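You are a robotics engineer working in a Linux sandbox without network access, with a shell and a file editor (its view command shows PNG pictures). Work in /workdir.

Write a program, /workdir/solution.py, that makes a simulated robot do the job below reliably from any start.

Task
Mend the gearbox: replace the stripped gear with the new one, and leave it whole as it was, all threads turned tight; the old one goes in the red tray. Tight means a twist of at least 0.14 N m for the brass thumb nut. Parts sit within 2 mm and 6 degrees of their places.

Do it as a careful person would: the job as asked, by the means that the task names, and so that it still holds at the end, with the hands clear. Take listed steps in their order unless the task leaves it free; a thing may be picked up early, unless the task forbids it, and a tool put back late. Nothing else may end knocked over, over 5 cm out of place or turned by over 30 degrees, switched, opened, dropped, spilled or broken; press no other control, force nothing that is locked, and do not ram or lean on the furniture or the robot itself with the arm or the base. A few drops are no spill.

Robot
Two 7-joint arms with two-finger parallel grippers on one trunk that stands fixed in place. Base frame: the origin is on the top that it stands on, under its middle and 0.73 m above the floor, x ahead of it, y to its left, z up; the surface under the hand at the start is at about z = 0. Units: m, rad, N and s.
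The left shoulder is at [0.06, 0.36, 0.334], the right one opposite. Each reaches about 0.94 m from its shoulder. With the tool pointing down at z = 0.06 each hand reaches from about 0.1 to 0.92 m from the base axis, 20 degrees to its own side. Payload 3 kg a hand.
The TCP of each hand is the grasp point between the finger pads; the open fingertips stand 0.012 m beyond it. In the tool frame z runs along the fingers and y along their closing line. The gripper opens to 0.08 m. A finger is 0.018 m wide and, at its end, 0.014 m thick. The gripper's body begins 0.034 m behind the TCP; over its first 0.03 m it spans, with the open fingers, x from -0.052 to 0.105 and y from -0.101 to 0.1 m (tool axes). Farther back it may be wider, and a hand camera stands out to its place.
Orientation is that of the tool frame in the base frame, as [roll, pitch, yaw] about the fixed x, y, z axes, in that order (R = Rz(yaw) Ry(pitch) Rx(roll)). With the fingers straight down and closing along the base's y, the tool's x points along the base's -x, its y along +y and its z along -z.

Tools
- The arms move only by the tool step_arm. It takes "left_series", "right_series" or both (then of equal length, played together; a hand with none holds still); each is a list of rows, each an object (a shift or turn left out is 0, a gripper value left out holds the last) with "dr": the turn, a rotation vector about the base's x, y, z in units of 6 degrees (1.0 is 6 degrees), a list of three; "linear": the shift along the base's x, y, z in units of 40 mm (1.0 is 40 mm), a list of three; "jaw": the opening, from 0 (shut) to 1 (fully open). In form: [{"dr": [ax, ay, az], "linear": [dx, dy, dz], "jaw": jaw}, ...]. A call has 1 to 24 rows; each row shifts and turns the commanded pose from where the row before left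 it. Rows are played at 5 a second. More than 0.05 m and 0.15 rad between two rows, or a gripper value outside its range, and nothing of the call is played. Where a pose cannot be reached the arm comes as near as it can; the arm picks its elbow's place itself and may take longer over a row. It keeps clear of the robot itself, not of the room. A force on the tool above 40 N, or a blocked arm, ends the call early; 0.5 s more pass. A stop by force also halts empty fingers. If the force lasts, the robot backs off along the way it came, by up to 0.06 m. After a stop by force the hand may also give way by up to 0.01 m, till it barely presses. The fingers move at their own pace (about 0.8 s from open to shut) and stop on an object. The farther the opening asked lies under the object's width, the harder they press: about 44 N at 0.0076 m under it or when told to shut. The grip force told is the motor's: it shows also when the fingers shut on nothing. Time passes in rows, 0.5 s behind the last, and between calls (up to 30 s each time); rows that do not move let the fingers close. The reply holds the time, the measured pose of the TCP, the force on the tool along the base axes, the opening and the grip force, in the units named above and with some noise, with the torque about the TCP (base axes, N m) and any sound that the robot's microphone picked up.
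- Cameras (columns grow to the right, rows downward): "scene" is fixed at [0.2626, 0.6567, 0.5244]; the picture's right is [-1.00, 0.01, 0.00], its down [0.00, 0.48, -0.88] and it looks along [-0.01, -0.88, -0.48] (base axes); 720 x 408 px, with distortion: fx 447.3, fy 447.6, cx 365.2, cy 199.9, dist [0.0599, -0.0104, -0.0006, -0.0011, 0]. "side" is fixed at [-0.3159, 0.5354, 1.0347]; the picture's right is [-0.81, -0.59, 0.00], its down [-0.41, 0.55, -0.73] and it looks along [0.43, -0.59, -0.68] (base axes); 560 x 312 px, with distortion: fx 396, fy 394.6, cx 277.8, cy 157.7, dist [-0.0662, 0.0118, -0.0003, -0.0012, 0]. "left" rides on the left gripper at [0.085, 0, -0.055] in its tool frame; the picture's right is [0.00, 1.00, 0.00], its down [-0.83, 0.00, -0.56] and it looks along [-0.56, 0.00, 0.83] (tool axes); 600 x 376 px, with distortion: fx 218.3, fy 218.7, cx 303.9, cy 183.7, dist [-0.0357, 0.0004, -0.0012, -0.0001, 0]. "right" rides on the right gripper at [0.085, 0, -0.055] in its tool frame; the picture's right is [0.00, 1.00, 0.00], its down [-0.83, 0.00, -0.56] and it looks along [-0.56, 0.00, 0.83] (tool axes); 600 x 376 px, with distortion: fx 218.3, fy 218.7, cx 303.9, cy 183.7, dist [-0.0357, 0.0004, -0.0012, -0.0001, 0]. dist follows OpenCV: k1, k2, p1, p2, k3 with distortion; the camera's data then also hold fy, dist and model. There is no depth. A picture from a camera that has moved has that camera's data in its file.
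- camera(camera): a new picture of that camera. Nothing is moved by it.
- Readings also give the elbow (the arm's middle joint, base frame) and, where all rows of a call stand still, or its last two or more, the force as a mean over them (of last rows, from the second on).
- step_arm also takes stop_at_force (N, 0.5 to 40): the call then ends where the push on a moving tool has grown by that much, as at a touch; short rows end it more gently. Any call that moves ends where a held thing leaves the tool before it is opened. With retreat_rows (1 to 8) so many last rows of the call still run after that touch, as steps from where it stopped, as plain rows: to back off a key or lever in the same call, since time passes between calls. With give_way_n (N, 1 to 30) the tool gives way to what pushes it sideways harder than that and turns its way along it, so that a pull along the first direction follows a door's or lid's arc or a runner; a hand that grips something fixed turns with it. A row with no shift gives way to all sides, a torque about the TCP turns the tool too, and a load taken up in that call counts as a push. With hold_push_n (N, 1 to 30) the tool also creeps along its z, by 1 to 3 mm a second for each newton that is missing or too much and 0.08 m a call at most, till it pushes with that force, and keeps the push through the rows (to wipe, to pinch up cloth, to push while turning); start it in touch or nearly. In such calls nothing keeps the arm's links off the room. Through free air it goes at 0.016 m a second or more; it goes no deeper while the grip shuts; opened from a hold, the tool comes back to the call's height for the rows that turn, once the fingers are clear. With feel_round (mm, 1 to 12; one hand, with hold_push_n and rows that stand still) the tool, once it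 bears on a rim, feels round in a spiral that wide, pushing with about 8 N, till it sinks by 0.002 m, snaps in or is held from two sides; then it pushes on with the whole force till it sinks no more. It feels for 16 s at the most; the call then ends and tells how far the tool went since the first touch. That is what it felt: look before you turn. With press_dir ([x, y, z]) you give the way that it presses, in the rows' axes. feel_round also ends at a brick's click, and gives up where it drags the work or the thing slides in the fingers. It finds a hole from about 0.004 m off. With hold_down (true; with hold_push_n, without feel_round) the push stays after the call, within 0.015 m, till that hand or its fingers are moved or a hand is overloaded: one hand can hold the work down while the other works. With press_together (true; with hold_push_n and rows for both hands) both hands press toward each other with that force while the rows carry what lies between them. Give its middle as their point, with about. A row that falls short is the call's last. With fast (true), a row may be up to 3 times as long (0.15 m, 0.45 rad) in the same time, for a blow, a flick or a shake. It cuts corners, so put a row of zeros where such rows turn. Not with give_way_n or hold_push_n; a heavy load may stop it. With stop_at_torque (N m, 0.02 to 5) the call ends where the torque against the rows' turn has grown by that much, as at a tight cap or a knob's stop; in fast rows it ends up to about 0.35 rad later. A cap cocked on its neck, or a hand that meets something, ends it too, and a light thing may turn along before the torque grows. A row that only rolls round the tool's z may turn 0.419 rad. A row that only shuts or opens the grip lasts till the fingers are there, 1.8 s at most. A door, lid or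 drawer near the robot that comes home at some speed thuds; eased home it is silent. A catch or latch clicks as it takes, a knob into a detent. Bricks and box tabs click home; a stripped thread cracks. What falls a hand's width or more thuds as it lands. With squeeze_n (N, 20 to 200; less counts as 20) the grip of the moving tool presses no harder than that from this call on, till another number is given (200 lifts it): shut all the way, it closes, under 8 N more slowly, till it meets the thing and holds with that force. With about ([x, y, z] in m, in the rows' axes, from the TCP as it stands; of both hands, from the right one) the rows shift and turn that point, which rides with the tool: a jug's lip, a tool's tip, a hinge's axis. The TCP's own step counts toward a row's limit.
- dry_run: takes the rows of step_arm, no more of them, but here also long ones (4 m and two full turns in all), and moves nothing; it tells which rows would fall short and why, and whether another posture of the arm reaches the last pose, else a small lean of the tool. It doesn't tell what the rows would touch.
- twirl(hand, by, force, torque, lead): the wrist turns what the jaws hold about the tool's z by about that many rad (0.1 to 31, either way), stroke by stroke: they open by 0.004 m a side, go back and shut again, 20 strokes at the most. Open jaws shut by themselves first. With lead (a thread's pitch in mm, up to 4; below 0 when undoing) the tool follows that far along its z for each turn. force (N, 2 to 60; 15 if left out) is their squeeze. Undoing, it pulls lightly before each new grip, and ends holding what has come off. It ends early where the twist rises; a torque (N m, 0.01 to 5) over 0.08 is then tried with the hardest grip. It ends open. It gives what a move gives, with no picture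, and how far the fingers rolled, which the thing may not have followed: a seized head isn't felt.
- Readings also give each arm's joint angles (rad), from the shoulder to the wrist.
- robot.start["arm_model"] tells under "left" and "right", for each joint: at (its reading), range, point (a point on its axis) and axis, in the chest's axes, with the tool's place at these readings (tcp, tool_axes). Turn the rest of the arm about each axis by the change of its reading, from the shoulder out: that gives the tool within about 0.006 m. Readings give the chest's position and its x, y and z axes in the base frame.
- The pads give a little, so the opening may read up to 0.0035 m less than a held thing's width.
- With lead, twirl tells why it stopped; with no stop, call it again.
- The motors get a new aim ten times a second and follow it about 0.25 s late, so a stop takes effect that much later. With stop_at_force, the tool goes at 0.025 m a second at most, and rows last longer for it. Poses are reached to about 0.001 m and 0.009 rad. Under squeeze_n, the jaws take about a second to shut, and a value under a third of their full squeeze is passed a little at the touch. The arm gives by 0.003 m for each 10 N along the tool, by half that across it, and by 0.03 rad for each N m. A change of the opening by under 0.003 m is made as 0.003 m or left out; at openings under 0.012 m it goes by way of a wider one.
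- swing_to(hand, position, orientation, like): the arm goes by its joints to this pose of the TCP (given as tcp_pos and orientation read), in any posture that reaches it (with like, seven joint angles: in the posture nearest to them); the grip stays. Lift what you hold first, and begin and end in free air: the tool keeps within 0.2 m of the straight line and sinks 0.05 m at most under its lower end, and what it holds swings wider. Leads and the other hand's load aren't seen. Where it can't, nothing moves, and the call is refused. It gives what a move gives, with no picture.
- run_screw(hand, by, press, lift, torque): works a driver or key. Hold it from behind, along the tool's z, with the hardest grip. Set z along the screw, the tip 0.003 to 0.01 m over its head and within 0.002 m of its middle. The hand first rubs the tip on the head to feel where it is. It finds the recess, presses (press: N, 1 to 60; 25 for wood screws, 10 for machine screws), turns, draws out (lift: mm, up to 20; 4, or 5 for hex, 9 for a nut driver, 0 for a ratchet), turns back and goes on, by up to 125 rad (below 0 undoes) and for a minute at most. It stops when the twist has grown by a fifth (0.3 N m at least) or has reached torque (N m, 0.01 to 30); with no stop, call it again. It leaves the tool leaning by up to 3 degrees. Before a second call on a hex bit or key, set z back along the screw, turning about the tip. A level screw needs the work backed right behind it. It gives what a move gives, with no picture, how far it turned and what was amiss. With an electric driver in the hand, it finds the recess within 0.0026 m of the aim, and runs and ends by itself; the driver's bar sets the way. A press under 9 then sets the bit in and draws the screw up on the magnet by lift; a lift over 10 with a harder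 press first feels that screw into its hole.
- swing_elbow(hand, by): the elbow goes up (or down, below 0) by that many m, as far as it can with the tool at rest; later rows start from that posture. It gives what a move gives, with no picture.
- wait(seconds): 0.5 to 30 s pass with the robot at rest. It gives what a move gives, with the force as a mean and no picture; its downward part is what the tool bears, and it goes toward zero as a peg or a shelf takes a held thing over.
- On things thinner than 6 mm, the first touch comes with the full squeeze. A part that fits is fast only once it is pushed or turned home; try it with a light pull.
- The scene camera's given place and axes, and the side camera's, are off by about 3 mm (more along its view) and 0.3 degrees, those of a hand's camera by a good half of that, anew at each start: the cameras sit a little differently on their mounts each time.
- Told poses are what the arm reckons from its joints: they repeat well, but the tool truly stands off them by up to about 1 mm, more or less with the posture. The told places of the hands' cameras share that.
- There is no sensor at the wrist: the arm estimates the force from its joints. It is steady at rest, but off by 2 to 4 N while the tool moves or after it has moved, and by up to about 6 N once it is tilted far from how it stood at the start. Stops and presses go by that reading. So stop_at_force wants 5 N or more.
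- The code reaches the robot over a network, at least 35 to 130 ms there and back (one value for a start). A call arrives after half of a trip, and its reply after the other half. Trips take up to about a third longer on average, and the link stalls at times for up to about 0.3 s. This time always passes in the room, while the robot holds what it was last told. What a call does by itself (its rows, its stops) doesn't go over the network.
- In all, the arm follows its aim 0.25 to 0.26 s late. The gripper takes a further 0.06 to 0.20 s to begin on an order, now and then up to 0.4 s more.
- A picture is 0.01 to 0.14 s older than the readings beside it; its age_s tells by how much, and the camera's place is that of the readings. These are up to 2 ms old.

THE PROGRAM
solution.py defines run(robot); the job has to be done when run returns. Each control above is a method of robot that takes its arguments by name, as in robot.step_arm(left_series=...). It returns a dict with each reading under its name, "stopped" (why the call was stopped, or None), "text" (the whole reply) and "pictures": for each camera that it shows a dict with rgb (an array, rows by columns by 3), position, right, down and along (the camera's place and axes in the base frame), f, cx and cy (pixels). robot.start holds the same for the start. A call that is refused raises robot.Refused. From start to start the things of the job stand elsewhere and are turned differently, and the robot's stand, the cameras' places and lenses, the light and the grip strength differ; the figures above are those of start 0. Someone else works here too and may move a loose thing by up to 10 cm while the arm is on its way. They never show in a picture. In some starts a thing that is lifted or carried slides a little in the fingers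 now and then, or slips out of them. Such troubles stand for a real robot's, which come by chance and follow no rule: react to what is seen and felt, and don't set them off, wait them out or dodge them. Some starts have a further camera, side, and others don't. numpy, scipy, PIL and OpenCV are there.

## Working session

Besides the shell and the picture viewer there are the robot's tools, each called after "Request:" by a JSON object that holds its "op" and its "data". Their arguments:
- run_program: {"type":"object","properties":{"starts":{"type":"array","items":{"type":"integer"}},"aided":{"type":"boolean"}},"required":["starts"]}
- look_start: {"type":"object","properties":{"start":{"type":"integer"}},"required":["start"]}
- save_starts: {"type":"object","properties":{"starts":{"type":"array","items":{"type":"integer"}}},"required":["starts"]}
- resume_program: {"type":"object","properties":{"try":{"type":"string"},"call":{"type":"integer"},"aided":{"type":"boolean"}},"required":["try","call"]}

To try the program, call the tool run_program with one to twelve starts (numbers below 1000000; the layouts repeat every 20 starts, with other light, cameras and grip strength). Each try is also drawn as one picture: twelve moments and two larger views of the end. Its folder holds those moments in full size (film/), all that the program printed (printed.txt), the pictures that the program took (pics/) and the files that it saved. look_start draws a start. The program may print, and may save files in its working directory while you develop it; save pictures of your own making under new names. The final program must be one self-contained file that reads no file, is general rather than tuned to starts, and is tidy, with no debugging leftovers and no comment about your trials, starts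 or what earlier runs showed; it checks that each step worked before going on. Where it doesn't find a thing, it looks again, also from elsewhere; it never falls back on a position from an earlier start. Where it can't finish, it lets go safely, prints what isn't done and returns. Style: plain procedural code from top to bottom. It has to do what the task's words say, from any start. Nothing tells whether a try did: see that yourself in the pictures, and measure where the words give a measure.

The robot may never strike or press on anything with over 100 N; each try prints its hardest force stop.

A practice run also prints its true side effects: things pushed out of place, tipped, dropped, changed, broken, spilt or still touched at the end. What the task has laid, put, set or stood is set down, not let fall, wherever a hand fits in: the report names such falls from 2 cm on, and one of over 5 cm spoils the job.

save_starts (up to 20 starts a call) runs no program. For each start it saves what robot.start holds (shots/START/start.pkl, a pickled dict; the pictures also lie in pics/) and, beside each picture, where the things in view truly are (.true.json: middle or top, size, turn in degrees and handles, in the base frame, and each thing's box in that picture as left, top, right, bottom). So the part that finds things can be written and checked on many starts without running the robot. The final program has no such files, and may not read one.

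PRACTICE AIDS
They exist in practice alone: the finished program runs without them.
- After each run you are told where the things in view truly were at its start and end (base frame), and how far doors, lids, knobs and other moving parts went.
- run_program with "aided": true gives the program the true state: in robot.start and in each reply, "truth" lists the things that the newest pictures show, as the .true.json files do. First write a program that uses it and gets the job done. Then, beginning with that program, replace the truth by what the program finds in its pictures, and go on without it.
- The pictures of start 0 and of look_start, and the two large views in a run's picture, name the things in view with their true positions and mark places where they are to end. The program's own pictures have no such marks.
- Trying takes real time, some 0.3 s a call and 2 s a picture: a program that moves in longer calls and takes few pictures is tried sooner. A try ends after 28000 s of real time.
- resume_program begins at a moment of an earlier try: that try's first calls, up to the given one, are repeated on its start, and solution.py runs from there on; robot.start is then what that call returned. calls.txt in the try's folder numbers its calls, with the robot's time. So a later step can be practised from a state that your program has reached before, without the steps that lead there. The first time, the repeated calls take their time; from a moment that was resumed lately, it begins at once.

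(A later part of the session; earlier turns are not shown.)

View /workdir/runs/002_start1/pics/000_scene.png

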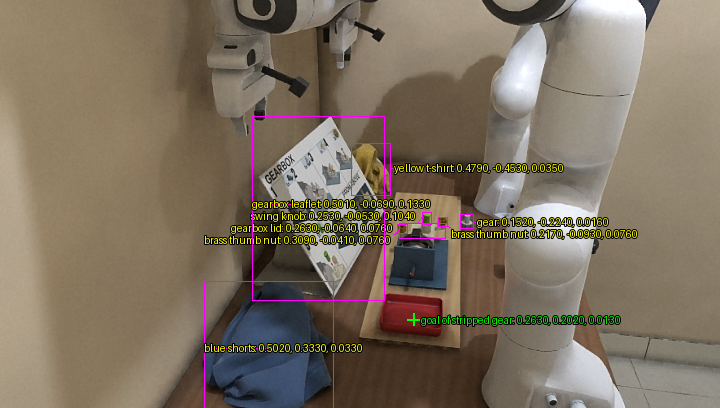

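```bash
cd /workdir; cat > tab.py <<'E'
import json,pickle,glob,numpy as np
for s in range(20):
    d=pickle.load(open(f'shots/{s}/start.pkl','rb'))
    T={}
    for f in sorted(glob.glob(f'shots/{s}/pics/*.true.json')):
        for t in json.load(open(f))['things']:
            T[(t['name'],tuple(t.get('centre',t.get('top'))))]=t
    print('==',s,list(d['pictures']),'L',d['left_tcp_pos'],'R',d['right_tcp_pos'],'scene',d['pictures']['scene']['position'], d['chest position'])
    for (n,c),t in T.items(): print('   ',n,c,t.get('size'),t.get('yaw'),t.get('tilt'))
E
python3 tab.py
cat > mont.py <<'E'
import sys,cv2,numpy as np
def mont(files,out,cols=3,scale=1.0):
    ims=[cv2.imread(f) for f in files]
    ims=[cv2.resize(i,None,fx=scale,fy=scale,interpolation=cv2.INTER_AREA if scale<1 else cv2.INTER_CUBIC) for i in ims]
    H=max(i.shape[0] for i in ims);W=max(i.shape[1] for i in ims)
    rows=(len(ims)+cols-1)//cols
    M=np.zeros((rows*H,cols*W,3),np.uint8)
    for k,i in enumerate(ims):
        cv2.putText(i,files[k][-40:],(3,12),0,0.4,(0,255,255),1)
        M[k//cols*H:k//cols*H+i.shape[0],k%cols*W:k%cols*W+i.shape[1]]=i
    cv2.imwrite(out,M)
if __name__=='__main__':
    mont(sys.argv[4:],sys.argv[1],int(sys.argv[2]),float(sys.argv[3]))
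E
python3 mont.py /tmp/m1.png 3 0.9 shots/{0,1,2,3,4,5,6,7,8}/pics/000_scene.png;python3 mont.py /tmp/m2.png 3 0.9 shots/{9,10,11,12,13,14,15,16,17,18,19}/pics/000_scene.png
```

```text
== 0 ['scene', 'right', 'left', 'side'] L [0.4849, 0.0108, 0.3971] R [0.393, -0.4127, 0.3526] scene [0.2626 0.6567 0.5244] [0.0001, -0.0001, 0.334]
    gear (0.239, -0.315, 0.025) [0.027, 0.027, 0.032] 171.0 0
    gearbox lid (0.263, -0.114, 0.076) [0.074, 0.108, 0.021] -90.0 0
    brass thumb nut (0.309, -0.091, 0.076) [0.022, 0.022, 0.014] -90.0 0
    brass thumb nut (0.217, -0.143, 0.076) [0.022, 0.022, 0.014] -90.0 0
    swing knob (0.253, -0.103, 0.104) [0.021, 0.021, 0.025] -90.0 0
    scrap (0.263, 0.152, 0.013) [0.094, 0.114] -90.0 None
    gearbox leaflet (0.476, -0.083, 0.133) [0.42, 0.193, 0.265] -90.0 0
    yellow t-shirt (0.479, -0.503, 0.035) None None None
    motor on its stand (0.26, -0.049, 0.061) [0.228, 0.125, 0.103] -90.0 0
== 1 ['scene', 'right', 'left', 'side'] L [0.5696, 0.1743, 0.3947] R [0.5083, -0.383, 0.3926] scene [0.2146 1.0859 0.7039] [0.0, -0.0, 0.334]
    gear (0.152, -0.224, 0.016) [0.027, 0.027, 0.032] 31.0 0
    gearbox lid (0.263, -0.064, 0.076) [0.074, 0.108, 0.021] -90.0 0
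    brass thumb nut (0.309, -0.041, 0.076) [0.022, 0.022, 0.014] -90.0 0
    brass thumb nut (0.217, -0.093, 0.076) [0.022, 0.022, 0.014] -90.0 0
    swing knob (0.253, -0.053, 0.104) [0.021, 0.021, 0.025] -90.0 0
    scrap (0.263, 0.202, 0.013) [0.094, 0.114] -90.0 None
    yellow t-shirt (0.479, -0.453, 0.035) None None None
    blue shorts (0.502, 0.333, 0.033) None None None
    gearbox leaflet (0.501, -0.069, 0.133) [0.42, 0.193, 0.265] -97.0 0
== 2 ['scene', 'right', 'left', 'side'] L [0.4771, 0.0881, 0.3662] R [0.5325, -0.4432, 0.3266] scene [0.4395 1.0613 0.5411] [-0.0002, -0.0001, 0.3342]
    gear (0.225, -0.21, 0.025) [0.027, 0.027, 0.032] 159.0 0
    gearbox lid (0.263, -0.114, 0.076) [0.074, 0.108, 0.021] -90.0 0
    brass thumb nut (0.309, -0.091, 0.076) [0.022, 0.022, 0.014] -90.0 0
    brass thumb nut (0.217, -0.143, 0.076) [0.022, 0.022, 0.014] -90.0 0
    swing knob (0.253, -0.103, 0.104) [0.021, 0.021, 0.025] -90.0 0
    scrap (0.263, 0.152, 0.013) [0.094, 0.114] -90.0 None
    yellow t-shirt (0.479, -0.503, 0.035) None None None
    gearbox leaflet (0.521, -0.081, 0.133) [0.42, 0.193, 0.265] -90.0 0
    blue shorts (0.502, 0.283, 0.033) None None None
    motor on its stand (0.26, -0.049, 0.061) [0.228, 0.125, 0.103] -90.0 0
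    red tray (0.263, 0.152, 0.02) [0.1, 0.12, 0.022] -90.0 0
== 3 ['scene', 'right', 'left', 'side'] L [0.5405, 0.1202, 0.2999] R [0.4367, -0.2114, 0.3424] scene [0.3782 0.7307 0.5097] [0.0001, 0.0, 0.3339]
    gear (0.261, -0.196, 0.025) [0.027, 0.027, 0.032] 121.0 0
    gearbox lid (0.263, -0.064, 0.076) [0.074, 0.108, 0.021] -90.0 0
    brass thumb nut (0.309, -0.041, 0.076) [0.022, 0.022, 0.014] -90.0 0
    brass thumb nut (0.217, -0.093, 0.076) [0.022, 0.022, 0.014] -90.0 0
    swing knob (0.253, -0.053, 0.104) [0.021, 0.021, 0.025] -90.0 0
    scrap (0.263, 0.202, 0.013) [0.094, 0.114] -90.0 None
    gearbox leaflet (0.518, -0.013, 0.133) [0.42, 0.193, 0.265] -88.0 0
    blue shorts (0.502, 0.333, 0.033) None None None
    motor on its stand (0.26, 0.001, 0.061) [0.228, 0.125, 0.103] -90.0 0
    yellow t-shirt (0.479, -0.453, 0.035) None None None
    red tray (0.263, 0.202, 0.02) [0.1, 0.12, 0.022] -90.0 0
    repair board (0.263, -0.058, 0.005) [0.66, 0.19, 0.009] -90.0 0
== 4 ['scene', 'right', 'left', 'side'] L [0.4782, 0.0818, 0.3984] R [0.5371, -0.2857, 0.3994] scene [-0.0942  0.0157  0.8975] [-0.0, -0.0001, 0.334]
    gear (0.198, -0.236, 0.025) [0.027, 0.027, 0.032] 136.0 0
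    gearbox lid (0.263, -0.064, 0.076) [0.074, 0.108, 0.021] -90.0 0
    brass thumb nut (0.309, -0.041, 0.076) [0.022, 0.022, 0.014] -90.0 0
    brass thumb nut (0.217, -0.093, 0.076) [0.022, 0.022, 0.014] -90.0 0
    swing knob (0.253, -0.053, 0.104) [0.021, 0.021, 0.025] -90.0 0
    scrap (0.263, 0.202, 0.013) [0.094, 0.114] -90.0 None
    gearbox leaflet (0.509, -0.065, 0.133) [0.42, 0.193, 0.265] -93.0 0
    yellow t-shirt (0.479, -0.453, 0.035) None None None
    motor on its stand (0.26, 0.001, 0.061) [0.228, 0.125, 0.103] -90.0 0
    blue shorts (0.502, 0.333, 0.033) None None None
== 5 ['scene', 'right', 'left', 'side'] L [0.5494, 0.1498, 0.2941] R [0.424, -0.2364, 0.3827] scene [-0.1042 -0.0116  0.8879] [-0.0002, -0.0001, 0.3341]
    gear (0.247, -0.29, 0.025) [0.027, 0.027, 0.032] -7.0 0
    gearbox lid (0.263, -0.064, 0.076) [0.074, 0.108, 0.021] -90.0 0
    brass thumb nut (0.309, -0.041, 0.076) [0.022, 0.022, 0.014] -90.0 0
    brass thumb nut (0.217, -0.093, 0.076) [0.022, 0.022, 0.014] -90.0 0
    swing knob (0.253, -0.053, 0.104) [0.021, 0.021, 0.025] -90.0 0
    scrap (0.263, 0.202, 0.013) [0.094, 0.114] -90.0 None
    blue shorts (0.502, 0.333, 0.033) None None None
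    gearbox leaflet (0.479, -0.12, 0.133) [0.42, 0.193, 0.265] -89.0 0
    motor on its stand (0.26, 0.001, 0.061) [0.228, 0.125, 0.103] -90.0 0
    red tray (0.263, 0.202, 0.02) [0.1, 0.12, 0.022] -90.0 0
    yellow t-shirt (0.479, -0.453, 0.035) None None None
    repair board (0.263, -0.058, 0.005) [0.66, 0.19, 0.009] -90.0 0
== 6 ['scene', 'right', 'left', 'side'] L [0.5524, 0.3873, 0.3115] R [0.4798, -0.0704, 0.3774] scene [0.1834 0.8869 0.5704] [-0.0002, -0.0, 0.334]
    gear (0.298, -0.208, 0.025) [0.027, 0.027, 0.032] -139.0 0
    gearbox lid (0.263, 0.036, 0.076) [0.074, 0.108, 0.021] -90.0 0
    brass thumb nut (0.309, 0.059, 0.076) [0.022, 0.022, 0.014] -90.0 0
    brass thumb nut (0.217, 0.007, 0.076) [0.022, 0.022, 0.014] -90.0 0
    swing knob (0.253, 0.047, 0.104) [0.021, 0.021, 0.025] -90.0 0
    scrap (0.263, 0.302, 0.013) [0.094, 0.114] -90.0 None
    blue shorts (0.502, 0.433, 0.033) None None None
    gearbox leaflet (0.517, 0.083, 0.133) [0.42, 0.193, 0.265] -93.0 0
    red tray (0.263, 0.302, 0.02) [0.1, 0.12, 0.022] -90.0 0
    motor on its stand (0.26, 0.101, 0.061) [0.228, 0.125, 0.103] -90.0 0
    yellow t-shirt (0.479, -0.353, 0.035) None None None
    repair board (0.263, 0.042, 0.005) [0.66, 0.19, 0.009] -90.0 0
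== 7 ['scene', 'right', 'left', 'side'] L [0.5593, 0.1867, 0.3391] R [0.5385, -0.2568, 0.3263] scene [0.2528 0.781  0.5126] [-0.0, 0.0, 0.3341]
    gear (0.323, -0.2, 0.025) [0.027, 0.027, 0.032] 137.0 0
    gearbox lid (0.263, -0.064, 0.076) [0.074, 0.108, 0.021] -90.0 0
    brass thumb nut (0.309, -0.041, 0.076) [0.022, 0.022, 0.014] -90.0 0
    brass thumb nut (0.217, -0.093, 0.076) [0.022, 0.022, 0.014] -90.0 0
    swing knob (0.253, -0.053, 0.104) [0.021, 0.021, 0.025] -90.0 0
    scrap (0.263, 0.202, 0.013) [0.094, 0.114] -90.0 None
    gearbox leaflet (0.484, -0.09, 0.133) [0.42, 0.193, 0.265] -89.0 0
    blue shorts (0.502, 0.333, 0.033) None None None
    yellow t-shirt (0.479, -0.453, 0.035) None None None
    red tray (0.263, 0.202, 0.02) [0.1, 0.12, 0.022] -90.0 0
    motor on its stand (0.26, 0.001, 0.061) [0.228, 0.125, 0.103] -90.0 0
== 8 ['scene', 'right', 'left', 'side'] L [0.5782, 0.1157, 0.3627] R [0.5229, -0.3277, 0.3271] scene [0.1361 0.7403 0.5193] [0.0, -0.0001, 0.334]
    gear (0.311, -0.269, 0.025) [0.027, 0.027, 0.032] -21.0 0
    gearbox lid (0.263, -0.064, 0.076) [0.074, 0.108, 0.021] -90.0 0
    brass thumb nut (0.309, -0.041, 0.076) [0.022, 0.022, 0.014] -90.0 0
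    brass thumb nut (0.217, -0.093, 0.076) [0.022, 0.022, 0.014] -90.0 0
    swing knob (0.253, -0.053, 0.104) [0.021, 0.021, 0.025] -90.0 0
    scrap (0.263, 0.202, 0.013) [0.094, 0.114] -90.0 None
    yellow t-shirt (0.479, -0.453, 0.035) None None None
    gearbox leaflet (0.502, -0.026, 0.133) [0.42, 0.193, 0.265] -93.0 0
    blue shorts (0.502, 0.333, 0.033) None None None
== 9 ['scene', 'right', 'left', 'side'] L [0.5244, 0.1157, 0.3748] R [0.421, -0.2407, 0.4027] scene [0.1656 0.7155 0.5206] [-0.0, -0.0, 0.3339]
    gear (0.227, -0.273, 0.025) [0.027, 0.027, 0.032] 123.0 0
    gearbox lid (0.263, -0.064, 0.076) [0.074, 0.108, 0.021] -90.0 0
    brass thumb nut (0.309, -0.041, 0.076) [0.022, 0.022, 0.014] -90.0 0
    brass thumb nut (0.217, -0.093, 0.076) [0.022, 0.022, 0.014] -90.0 0
    swing knob (0.253, -0.053, 0.104) [0.021, 0.021, 0.025] -90.0 0
    scrap (0.263, 0.202, 0.013) [0.094, 0.114] -90.0 None
    gearbox leaflet (0.503, -0.048, 0.133) [0.42, 0.193, 0.265] -96.0 0
    blue shorts (0.502, 0.333, 0.033) None None None
    yellow t-shirt (0.479, -0.453, 0.035) None None None
    motor on its stand (0.26, 0.001, 0.061) [0.228, 0.125, 0.103] -90.0 0
== 10 ['scene', 'right', 'left', 'side'] L [0.5671, 0.1696, 0.3856] R [0.596, -0.332, 0.3538] scene [-0.11    0.0249  0.8872] [0.0001, 0.0001, 0.334]
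    gear (0.262, -0.225, 0.025) [0.027, 0.027, 0.032] 142.0 0
    gearbox lid (0.263, -0.064, 0.076) [0.074, 0.108, 0.021] -90.0 0
    brass thumb nut (0.309, -0.041, 0.076) [0.022, 0.022, 0.014] -90.0 0
    brass thumb nut (0.217, -0.093, 0.076) [0.022, 0.022, 0.014] -90.0 0
    swing knob (0.253, -0.053, 0.104) [0.021, 0.021, 0.025] -90.0 0
    scrap (0.263, 0.202, 0.013) [0.094, 0.114] -90.0 None
    yellow t-shirt (0.479, -0.453, 0.035) None None None
    gearbox leaflet (0.494, -0.054, 0.133) [0.42, 0.193, 0.265] -95.0 0
    blue shorts (0.502, 0.333, 0.033) None None None
== 11 ['scene', 'right', 'left', 'side'] L [0.5799, 0.1348, 0.3859] R [0.5788, -0.3071, 0.3638] scene [-0.1005 -0.0026  0.89  ] [0.0001, 0.0002, 0.3341]
    gear (0.324, -0.302, 0.025) [0.027, 0.027, 0.032] -53.0 0
    gearbox lid (0.263, -0.064, 0.076) [0.074, 0.108, 0.021] -90.0 0
    brass thumb nut (0.309, -0.041, 0.076) [0.022, 0.022, 0.014] -90.0 0
    brass thumb nut (0.217, -0.093, 0.076) [0.022, 0.022, 0.014] -90.0 0
    swing knob (0.253, -0.053, 0.104) [0.021, 0.021, 0.025] -90.0 0
    scrap (0.263, 0.202, 0.013) [0.094, 0.114] -90.0 None
    yellow t-shirt (0.479, -0.453, 0.035) None None None
    gearbox leaflet (0.488, -0.069, 0.133) [0.42, 0.193, 0.265] -90.0 0
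    blue shorts (0.502, 0.333, 0.033) None None None
== 12 ['scene', 'right', 'left', 'side'] L [0.5711, 0.3086, 0.3081] R [0.4775, -0.0858, 0.3208] scene [0.0844 0.8609 0.4417] [0.0001, 0.0, 0.3341]
    gear (0.26, -0.207, 0.025) [0.027, 0.027, 0.032] -97.0 0
    gearbox lid (0.263, 0.036, 0.076) [0.074, 0.108, 0.021] -90.0 0
    brass thumb nut (0.309, 0.059, 0.076) [0.022, 0.022, 0.014] -90.0 0
    brass thumb nut (0.217, 0.007, 0.076) [0.022, 0.022, 0.014] -90.0 0
    swing knob (0.253, 0.047, 0.104) [0.021, 0.021, 0.025] -90.0 0
    scrap (0.263, 0.302, 0.013) [0.094, 0.114] -90.0 None
    gearbox leaflet (0.509, 0.014, 0.133) [0.42, 0.193, 0.265] -95.0 0
    blue shorts (0.502, 0.433, 0.033) None None None
    yellow t-shirt (0.479, -0.353, 0.035) None None None
    motor on its stand (0.26, 0.101, 0.061) [0.228, 0.125, 0.103] -90.0 0
    repair board (0.263, 0.042, 0.005) [0.66, 0.19, 0.009] -90.0 0
    red tray (0.263, 0.302, 0.02) [0.1, 0.12, 0.022] -90.0 0
== 13 ['scene', 'right', 'left', 'side'] L [0.4569, 0.1637, 0.3537] R [0.4808, -0.3186, 0.3516] scene [-0.0124 -0.0585  1.0365] [-0.0001, 0.0, 0.334]
    gear (0.233, -0.178, 0.025) [0.027, 0.027, 0.032] -141.0 0
    gearbox lid (0.263, -0.064, 0.076) [0.074, 0.108, 0.021] -90.0 0
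    brass thumb nut (0.309, -0.041, 0.076) [0.022, 0.022, 0.014] -90.0 0
    brass thumb nut (0.217, -0.093, 0.076) [0.022, 0.022, 0.014] -90.0 0
    swing knob (0.253, -0.053, 0.104) [0.021, 0.021, 0.025] -90.0 0
    scrap (0.263, 0.202, 0.013) [0.094, 0.114] -90.0 None
    gearbox leaflet (0.483, -0.122, 0.133) [0.42, 0.193, 0.265] -92.0 0
    yellow t-shirt (0.479, -0.453, 0.035) None None None
    blue shorts (0.502, 0.333, 0.033) None None None
    motor on its stand (0.26, 0.001, 0.061) [0.228, 0.125, 0.103] -90.0 0
    red tray (0.263, 0.202, 0.02) [0.1, 0.12, 0.022] -90.0 0
== 14 ['scene', 'right', 'left', 'side'] L [0.4452, 0.1922, 0.3877] R [0.5513, -0.2361, 0.3084] scene [-0.0989  0.002   0.8914] [-0.0001, 0.0002, 0.3341]
    gear (0.193, -0.184, 0.025) [0.027, 0.027, 0.032] -115.0 0
    gearbox lid (0.263, -0.014, 0.076) [0.074, 0.108, 0.021] -90.0 0
    brass thumb nut (0.309, 0.009, 0.076) [0.022, 0.022, 0.014] -90.0 0
    brass thumb nut (0.217, -0.043, 0.076) [0.022, 0.022, 0.014] -90.0 0
    swing knob (0.253, -0.003, 0.104) [0.021, 0.021, 0.025] -90.0 0
    scrap (0.263, 0.252, 0.013) [0.094, 0.114] -90.0 None
    gearbox leaflet (0.502, -0.063, 0.133) [0.42, 0.193, 0.265] -84.0 0
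    yellow t-shirt (0.479, -0.403, 0.035) None None None
    motor on its stand (0.26, 0.051, 0.061) [0.228, 0.125, 0.103] -90.0 0
    blue shorts (0.502, 0.383, 0.033) None None None
    red tray (0.263, 0.252, 0.02) [0.1, 0.12, 0.022] -90.0 0
== 15 ['scene', 'right', 'left', 'side'] L [0.4605, 0.3252, 0.3428] R [0.464, -0.1404, 0.3571] scene [0.0531 0.873  0.3282] [-0.0001, -0.0001, 0.334]
    gear (0.332, -0.188, 0.025) [0.027, 0.027, 0.032] -168.0 0
    gearbox lid (0.263, 0.036, 0.076) [0.074, 0.108, 0.021] -90.0 0
    brass thumb nut (0.309, 0.059, 0.076) [0.022, 0.022, 0.014] -90.0 0
    brass thumb nut (0.217, 0.007, 0.076) [0.022, 0.022, 0.014] -90.0 0
    swing knob (0.253, 0.047, 0.104) [0.021, 0.021, 0.025] -90.0 0
    scrap (0.263, 0.302, 0.013) [0.094, 0.114] -90.0 None
    gearbox leaflet (0.508, 0.005, 0.133) [0.42, 0.193, 0.265] -93.0 0
    blue shorts (0.502, 0.433, 0.033) None None None
    red tray (0.263, 0.302, 0.02) [0.1, 0.12, 0.022] -90.0 0
    yellow t-shirt (0.479, -0.353, 0.035) None None None
    motor on its stand (0.26, 0.101, 0.061) [0.228, 0.125, 0.103] -90.0 0
    repair board (0.263, 0.042, 0.005) [0.66, 0.19, 0.009] -90.0 0
== 16 ['scene', 'right', 'left', 'side'] L [0.5474, 0.1051, 0.2954] R [0.4852, -0.2794, 0.3413] scene [-0.0937  0.0112  0.8972] [-0.0, -0.0003, 0.334]
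    gear (0.238, -0.242, 0.025) [0.027, 0.027, 0.032] 99.0 0
    gearbox lid (0.263, -0.064, 0.076) [0.074, 0.108, 0.021] -90.0 0
    brass thumb nut (0.309, -0.041, 0.076) [0.022, 0.022, 0.014] -90.0 0
    brass thumb nut (0.217, -0.093, 0.076) [0.022, 0.022, 0.014] -90.0 0
    swing knob (0.253, -0.053, 0.104) [0.021, 0.021, 0.025] -90.0 0
    scrap (0.263, 0.202, 0.013) [0.094, 0.114] -90.0 None
    gearbox leaflet (0.518, -0.095, 0.133) [0.42, 0.193, 0.265] -92.0 0
    yellow t-shirt (0.479, -0.453, 0.035) None None None
    blue shorts (0.502, 0.333, 0.033) None None None
    motor on its stand (0.26, 0.001, 0.061) [0.228, 0.125, 0.103] -90.0 0
    red tray (0.263, 0.202, 0.02) [0.1, 0.12, 0.022] -90.0 0
    repair board (0.263, -0.058, 0.005) [0.66, 0.19, 0.009] -90.0 0
== 17 ['scene', 'right', 'left', 'side'] L [0.5718, 0.1089, 0.3535] R [0.4648, -0.2588, 0.308] scene [-0.2861  0.534   0.3855] [0.0, 0.0001, 0.334]
    gear (0.337, -0.3, 0.025) [0.027, 0.027, 0.032] 95.0 0
    gearbox lid (0.263, -0.064, 0.076) [0.074, 0.108, 0.021] -90.0 0
    brass thumb nut (0.309, -0.041, 0.076) [0.022, 0.022, 0.014] -90.0 0
    brass thumb nut (0.217, -0.093, 0.076) [0.022, 0.022, 0.014] -90.0 0
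    swing knob (0.253, -0.053, 0.104) [0.021, 0.021, 0.025] -90.0 0
    scrap (0.263, 0.202, 0.013) [0.094, 0.114] -90.0 None
    gearbox leaflet (0.51, -0.105, 0.133) [0.42, 0.193, 0.265] -89.0 0
    yellow t-shirt (0.479, -0.453, 0.035) None None None
    blue shorts (0.502, 0.333, 0.033) None None None
    repair board (0.263, -0.058, 0.005) [0.66, 0.19, 0.009] -90.0 0
    motor on its stand (0.26, 0.001, 0.061) [0.228, 0.125, 0.103] -90.0 0
== 18 ['scene', 'right', 'left', 'side'] L [0.5768, 0.1901, 0.3147] R [0.4255, -0.2896, 0.3573] scene [0.439  1.0885 0.5925] [0.0001, 0.0001, 0.3339]
    gear (0.335, -0.161, 0.025) [0.027, 0.027, 0.032] 75.0 0
    gearbox lid (0.263, -0.064, 0.076) [0.074, 0.108, 0.021] -90.0 0
    brass thumb nut (0.309, -0.041, 0.076) [0.022, 0.022, 0.014] -90.0 0
    brass thumb nut (0.217, -0.093, 0.076) [0.022, 0.022, 0.014] -90.0 0
    swing knob (0.253, -0.053, 0.104) [0.021, 0.021, 0.025] -90.0 0
    scrap (0.263, 0.202, 0.013) [0.094, 0.114] -90.0 None
    blue shorts (0.502, 0.333, 0.033) None None None
    gearbox leaflet (0.496, -0.082, 0.133) [0.42, 0.193, 0.265] -85.0 0
    yellow t-shirt (0.479, -0.453, 0.035) None None None
    red tray (0.263, 0.202, 0.02) [0.1, 0.12, 0.022] -90.0 0
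    motor on its stand (0.26, 0.001, 0.061) [0.228, 0.125, 0.103] -90.0 0
== 19 ['scene', 'right', 'left', 'side'] L [0.581, 0.1762, 0.3839] R [0.4369, -0.2113, 0.3418] scene [0.3614 0.7996 0.4885] [0.0001, 0.0001, 0.3341]
    gear (0.24, -0.204, 0.025) [0.027, 0.027, 0.032] -109.0 0
    gearbox lid (0.263, -0.064, 0.076) [0.074, 0.108, 0.021] -90.0 0
    brass thumb nut (0.309, -0.041, 0.076) [0.022, 0.022, 0.014] -90.0 0
    brass thumb nut (0.217, -0.093, 0.076) [0.022, 0.022, 0.014] -90.0 0
    swing knob (0.253, -0.053, 0.104) [0.021, 0.021, 0.025] -90.0 0
    scrap (0.263, 0.202, 0.013) [0.094, 0.114] -90.0 None
    gearbox leaflet (0.516, -0.056, 0.133) [0.42, 0.193, 0.265] -89.0 0
    yellow t-shirt (0.479, -0.453, 0.035) None None None
    blue shorts (0.502, 0.333, 0.033) None None None
    motor on its stand (0.26, 0.001, 0.061) [0.228, 0.125, 0.103] -90.0 0
    repair board (0.263, -0.058, 0.005) [0.66, 0.19, 0.009] -90.0 0
```

View /tmp/m1.png

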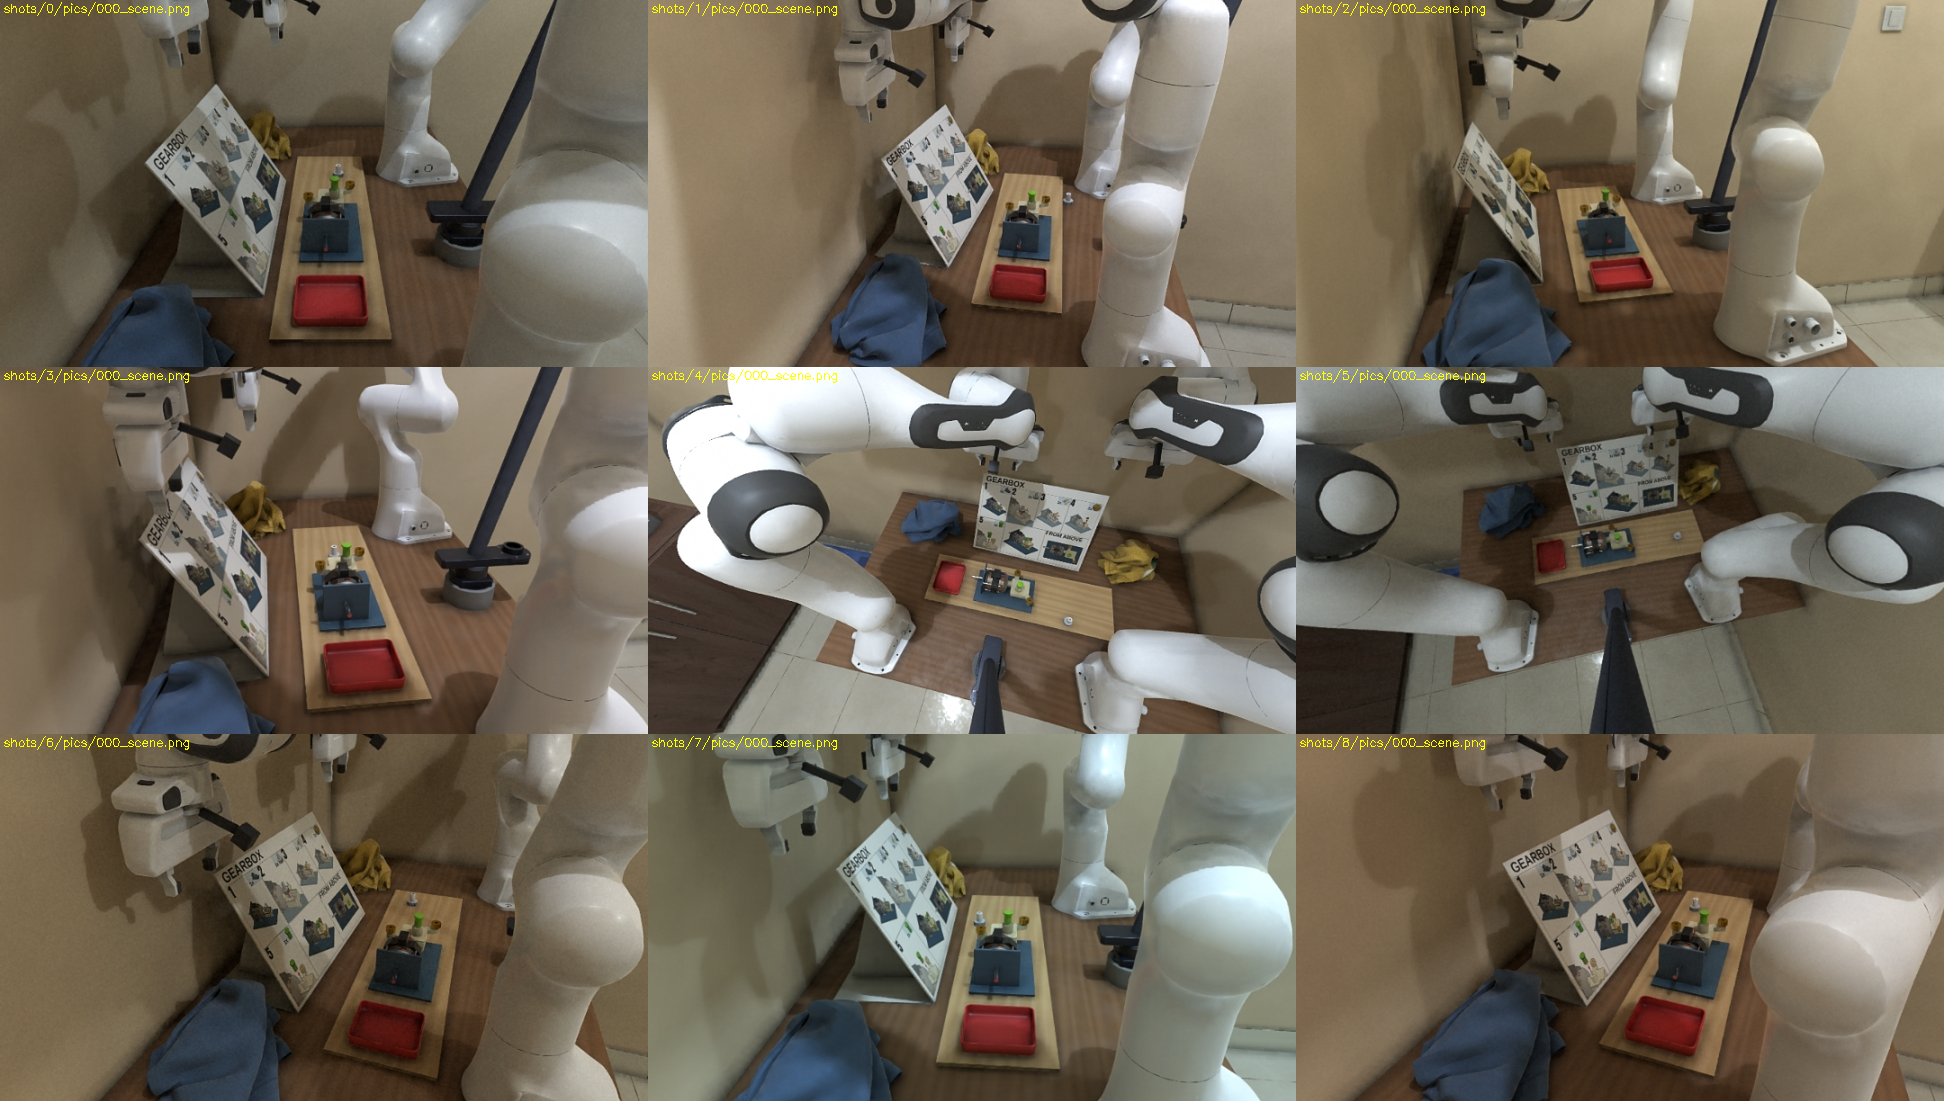

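View /tmp/m2.png

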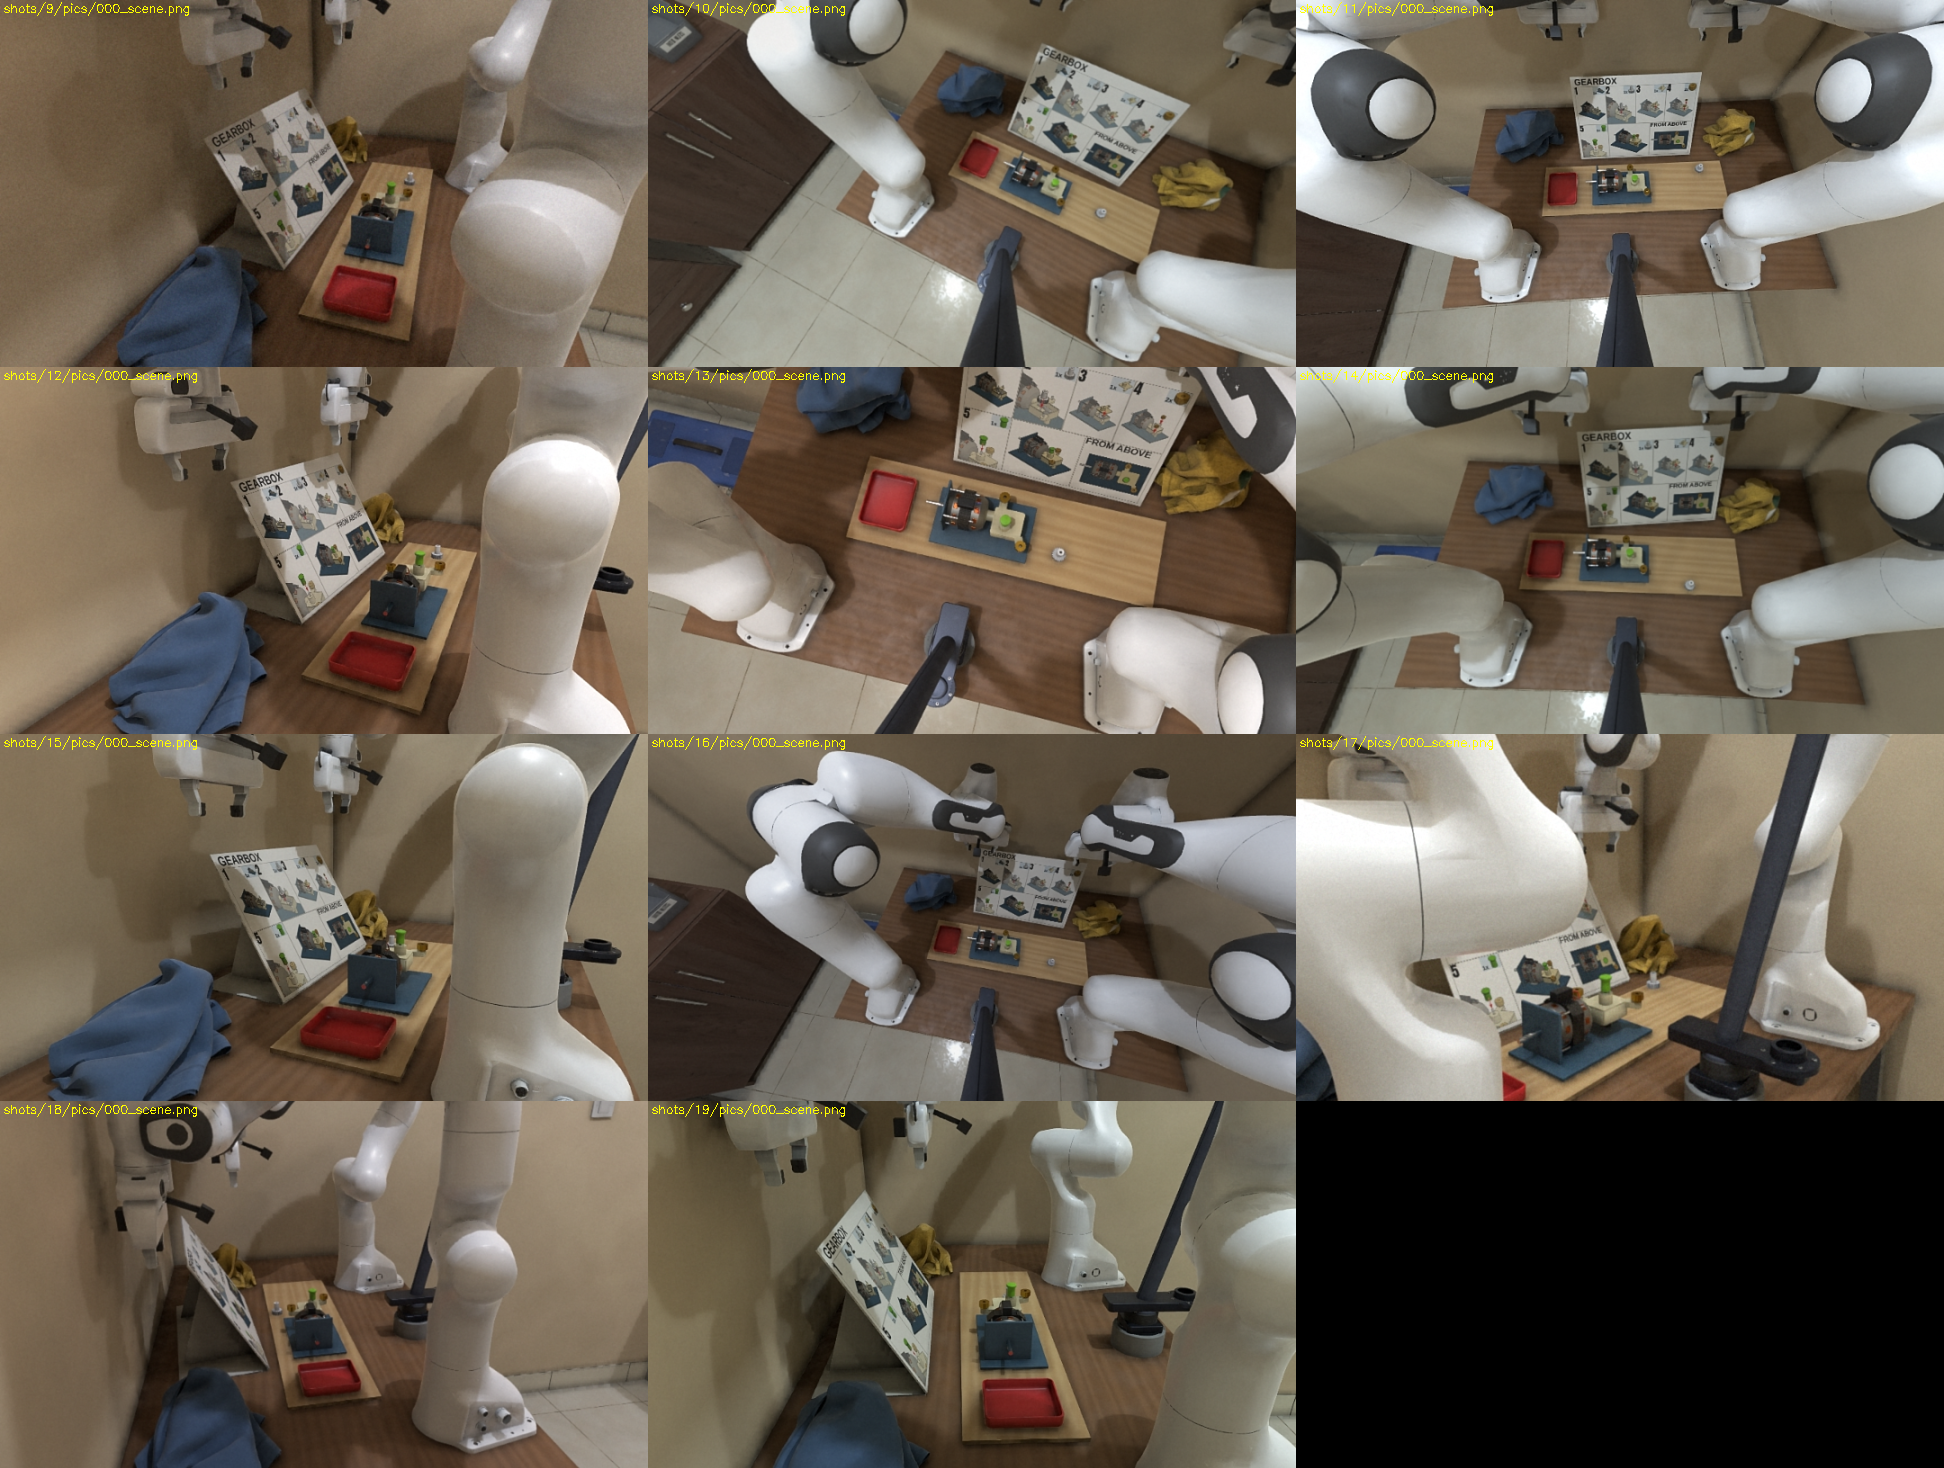

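```bash
mkdir -p /workdir/dev; cd /workdir; cat > dev/lib0.py <<'E'
import numpy as np, cv2, pickle
from scipy.spatial.transform import Rotation as Rot
DOWN = np.diag([-1.0, 1.0, -1.0])
S = {}
def Rz(a): return Rot.from_euler('z', a).as_matrix()
def Ry(a): return Rot.from_euler('y', a).as_matrix()
def Rx(a): return Rot.from_euler('x', a).as_matrix()
def note(r):
    S['r'] = r
    return r
def pose(h='right'):
    r = S['r']
    return np.array(r[h+'_tcp_pos']), Rot.from_euler('xyz', r[h+'_orientation']).as_matrix()
def rows_to(p0, R0, p, R, step=0.045, turn=0.14, jaw=None):
    d = np.array(p)-p0; w = Rot.from_matrix(R@R0.T).as_rotvec()
    n = max(1, int(np.ceil(max(np.linalg.norm(d)/step, np.linalg.norm(w)/turn))))
    row = {'linear': list(map(float, d/n/0.04)), 'dr': list(map(float, w/n/np.radians(6)))}
    if jaw is not None: row['jaw'] = jaw
    return [dict(row) for _ in range(n)]
def go(robot, p, R=None, h='right', step=0.045, jaw=None, **kw):
    p0, R0 = pose(h)
    rows = rows_to(p0, R0, p, R0 if R is None else R, step=step, jaw=jaw)
    for i in range(0, len(rows), 24):
        r = note(robot.step_arm(**{h+'_series': rows[i:i+24]}, **kw))
        if r['stopped']: print('STOP', r['stopped']); break
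    return r
def show(tag='', h='right'):
    r = S['r']
    print(tag, 't', r['time_s'], 'p', r[h+'_tcp_pos'], 'o', r[h+'_orientation'], 'F', r[h+'_contact_force'], 'M', r[h+'_moment'], 'w', r[h+'_gripper_width'], 'g', r[h+'_finger_force'], 'stop', r['stopped'])
def snap(robot, name, h='right'):
    r = robot.camera(camera=h)
    pic = r['pictures'][h]
    pickle.dump({'pic': pic, 'r': {k: v for k, v in S['r'].items() if k != 'pictures'}, 'truth': r.get('truth')}, open(name+'.pkl', 'wb'))
    cv2.imwrite(name+'.png', pic['rgb'][..., ::-1])
    return pic
def cam_pose(target, dist, R):
    along = R@np.array([-0.561, 0, 0.828])
    c = np.array(target)-along*dist
    return c-R@np.array([0.085, 0, -0.055])
E
cat > dev/e1.py <<'E'
def run(robot):
    note(robot.start)
    r = go(robot, [0.45, 0.35, 0.40], DOWN, h='left')
    print(r['text']); print(r.keys(), list(r['pictures']))
    R = Ry(-0.35)@DOWN
    go(robot, [0.33, -0.2, 0.33], R); show()
    for k, (y, s) in enumerate([(-0.19, 0.7), (-0.083, 0.7), (0.03, 0.7), (0.03, 0.35), (-0.083, 0.35), (-0.19, 0.35)]):
        t = [0.38+0.193*s, y, 0.265*s]
        if s < 0.5:
            R = Ry(-0.1)@DOWN
        go(robot, cam_pose(t, 0.15, R), R); show(k)
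        snap(robot, f'leaf{k}')
    go(robot, [0.3, -0.15, 0.25], DOWN)
    g = [0.263, -0.114, 0.08]
    for k, (yaw, tilt) in enumerate([(0, 0), (0, 0.595), (0.8, 0), (1.57, 0), (1.57, -0.4), (-0.8, 0)]):
        R = Rz(yaw)@Ry(tilt)@DOWN
        p = cam_pose(g, 0.16, R)
        go(robot, p, R); show(k)
        snap(robot, f'box{k}')
    r = robot.camera(camera='right'); print(r['text'], r.keys())
E
cat dev/lib0.py dev/e1.py > solution.py
```

```text
(no output)
```

Request:
{"op": "run_program", "data": {"starts": [0], "aided": true}}

```text
start 0: the program ran to its end; ended at 26 s after 28 calls; force stops 0; side effects: none; picture: runs/003_start0/film.png
truly, at the start (base frame, m): gear middle [0.239, -0.315, 0.025], turned 171.0 degrees; gearbox lid middle [0.263, -0.114, 0.076], turned -90.0 degrees; brass thumb nut middle [0.309, -0.091, 0.076], turned -90.0 degrees; brass thumb nut middle [0.217, -0.143, 0.076], turned -90.0 degrees; swing knob middle [0.253, -0.103, 0.104], turned -90.0 degrees; scrap top [0.263, 0.152, 0.013], turned -90.0 degrees; gearbox leaflet middle [0.476, -0.083, 0.133], turned -90.0 degrees; yellow t-shirt middle [0.479, -0.503, 0.035], its own corners (two of the hem, then the upper outer ends) [[0.56, -0.507, 0.002], [0.484, -0.526, 0.001], [0.463, -0.405, 0.001], [0.54, -0.576, 0.003]], the middle of its top edge [0.388, -0.45, 0.002], 17% lying open; motor on its stand middle [0.26, -0.049, 0.061], turned -90.0 degrees
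truly, at the end (base frame, m): gear middle [0.239, -0.315, 0.025], turned 171.0 degrees; gearbox lid middle [0.263, -0.114, 0.076], turned -90.0 degrees; brass thumb nut middle [0.309, -0.091, 0.076], turned -90.0 degrees; brass thumb nut middle [0.217, -0.143, 0.076], turned -90.0 degrees; swing knob middle [0.253, -0.103, 0.104], turned -90.0 degrees; scrap top [0.263, 0.152, 0.013], turned -90.0 degrees; motor on its stand middle [0.26, -0.049, 0.061], turned -90.0 degrees; repair board middle [0.263, -0.108, 0.005], turned -90.0 degrees; gearbox leaflet middle [0.476, -0.083, 0.133], turned -90.0 degrees; red tray middle [0.263, 0.152, 0.02], turned -90.0 degrees; blue shorts middle [0.502, 0.283, 0.033], its own corners (two of the hem, then the upper outer ends) [[0.554, 0.274, 0.001], [0.549, 0.391, 0.001], [0.441, 0.406, 0.003], [0.414, 0.256, 0.003]], the middle of its top edge [0.485, 0.361, 0.001], 18% lying open
_gripper_width: 0.0799
right_finger_force: 0.0
right_joint angles: [-0.148, -0.688, -0.007, 2.653, -0.005, 1.178, -0.152]
right_elbow: [-0.0761, -0.3402, 0.6299]
left joints allow a turn about the tool's z of: [4.712, -2.094]
chest position: [0.0001, -0.0001, 0.334]
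chest axes: [[1.0, 0.0, 0.0], [0.0, 1.0, 0.0], [0.0, 0.0, 1.0]]
dict_keys(['stopped', 'text', 'time_s', 'left_tcp_pos', 'left_orientation', 'left_contact_force', 'left_moment', 'left_gripper_width', 'left_finger_force', 'left_joint angles', 'left_elbow', 'right_tcp_pos', 'right_orientation', 'right_contact_force', 'right_moment', 'right_gripper_width', 'right_finger_force', 'right_joint angles', 'right_elbow', "left joints allow a turn about the tool's z of", 'chest position', 'chest axes', 'truth', 'pictures']) []
 t 3.8 p [0.3296, -0.2011, 0.3301] o [-3.136, 0.351, 3.14] F [0.6, -0.1, 1.6] M [-0.04, -0.1, 0.01] w 0.0799 g 0.0 stop None
0 t 5.4 p [0.4928, -0.1891, 0.2506] o [3.136, 0.345, 3.14] F [-0.3, 0.6, 1.7] M [0.01, 0.02, -0.02] w 0.0799 g 0.1 stop None
1 t 6.7 p [0.4915, -0.083, 0.2515] o [-3.14, 0.358, -3.14] F [0.3, -0.3, 1.0] M [0.07, -0.19, -0.04] w 0.0799 g 0.0 stop None
2 t 8.0 p [0.4934, 0.03, 0.25] o [-3.14, 0.349, -3.14] F [1.8, 0.6, 1.7] M [-0.11, -0.03, -0.04] w 0.0799 g 0.0 stop None
3 t 9.4 p [0.4399, 0.0304, 0.162] o [3.14, 0.099, -3.138] F [0.5, -0.3, 1.5] M [0.0, -0.07, -0.08] w 0.0799 g 0.1 stop None
4 t 10.8 p [0.4421, -0.0836, 0.1621] o [3.135, 0.096, 3.138] F [0.8, 0.3, 1.2] M [0.06, 0.03, 0.09] w 0.0799 g 0.0 stop None
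5 t 12.2 p [0.4408, -0.1898, 0.1616] o [-3.141, 0.106, -3.138] F [-0.9, 0.4, 1.3] M [-0.17, 0.02, 0.05] w 0.0799 g 0.0 stop None
0 t 14.9 p [0.2583, -0.1138, 0.1578] o [3.142, -0.004, 3.136] F [0.5, 0.1, 1.1] M [0.1, -0.21, -0.13] w 0.0799 g 0.1 stop None
1 t 16.6 p [0.3014, -0.1133, 0.1462] o [3.136, -0.602, -3.138] F [-0.1, -0.4, 1.8] M [-0.14, -0.33, -0.16] w 0.0799 g 0.1 stop None
2 t 18.9 p [0.2595, -0.1173, 0.1575] o [-3.136, 0.004, -2.337] F [0.4, -0.8, 0.8] M [0.13, 0.06, 0.01] w 0.0799 g 0.1 stop None
3 t 20.8 p [0.2643, -0.1185, 0.1572] o [3.136, 0.0, -1.569] F [-0.8, 1.0, 0.3] M [-0.21, -0.29, 0.14] w 0.0799 g 0.1 stop None
4 t 21.9 p [0.2637, -0.1262, 0.1561] o [3.138, 0.099, -1.571] F [-0.9, 0.3, 1.3] M [-0.1, -0.3, 0.06] w 0.0799 g 0.0 stop None
5 t 26.0 p [0.2599, -0.1107, 0.1573] o [3.136, 0.002, 2.334] F [1.0, -0.6, 1.7] M [0.14, -0.12, -0.09] w 0.0799 g 0.2 stop None
taken dict_keys(['stopped', 'text', 'taken', 'truth', 'pictures'])
```

```bash
cd /workdir; ls runs/003_start0 runs/003_start0/*/ | head -70; cat runs/003_start0/calls.txt | head -5| cut -c1-300; python3 - <<'E'
import cv2,numpy as np,glob
d=glob.glob('runs/003_start0/**/leaf0.png',recursive=True)[0][:-9]
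ims=[cv2.rotate(cv2.imread(f'{d}leaf{k}.png'),cv2.ROTATE_180)[100:] for k in range(6)]
M=np.vstack([np.hstack([ims[2],ims[0]]),np.hstack([ims[3],ims[5]])])
cv2.imwrite('/tmp/a.png',cv2.resize(M,None,fx=1.6,fy=1.6,interpolation=cv2.INTER_CUBIC))
ims=[cv2.rotate(cv2.imread(f'{d}box{k}.png'),cv2.ROTATE_180)[90:330,150:450] for k in range(6)]
M=np.vstack([np.hstack(ims[:3]),np.hstack(ims[3:])])
cv2.imwrite('/tmp/b.png',cv2.resize(M,None,fx=2.2,fy=2.2,interpolation=cv2.INTER_CUBIC))
E
```

```text
runs/003_start0:
box0.pkl
box0.png
box1.pkl
box1.png
box2.pkl
box2.png
box3.pkl
box3.png
box4.pkl
box4.png
box5.pkl
box5.png
calls.txt
film
film.png
leaf0.pkl
leaf0.png
leaf1.pkl
leaf1.png
leaf2.pkl
leaf2.png
leaf3.pkl
leaf3.png
leaf4.pkl
leaf4.png
leaf5.pkl
leaf5.png
pics
printed.txt
solution.py

runs/003_start0/film/:
00_0s.png
01_0s.png
02_5s.png
03_5s.png
04_11s.png
05_11s.png
06_17s.png
07_17s.png
08_22s.png
09_22s.png
10_26s.png
11_26s.png

runs/003_start0/pics/:
000_left.json
000_left.png
000_right.json
000_right.png
000_scene.json
000_scene.png
000_side.json
000_side.png
005_right.json
005_right.png
007_right.json
007_right.png
009_right.json
009_right.png
011_right.json
011_right.png
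014_right.json
014_right.png
016_right.json
016_right.png
019_right.json
019_right.png
022_right.json
1 2.2 s step_arm
2 3.8 s step_arm
3 5.4 s step_arm
4 5.5 s camera
5 6.7 s step_arm
```

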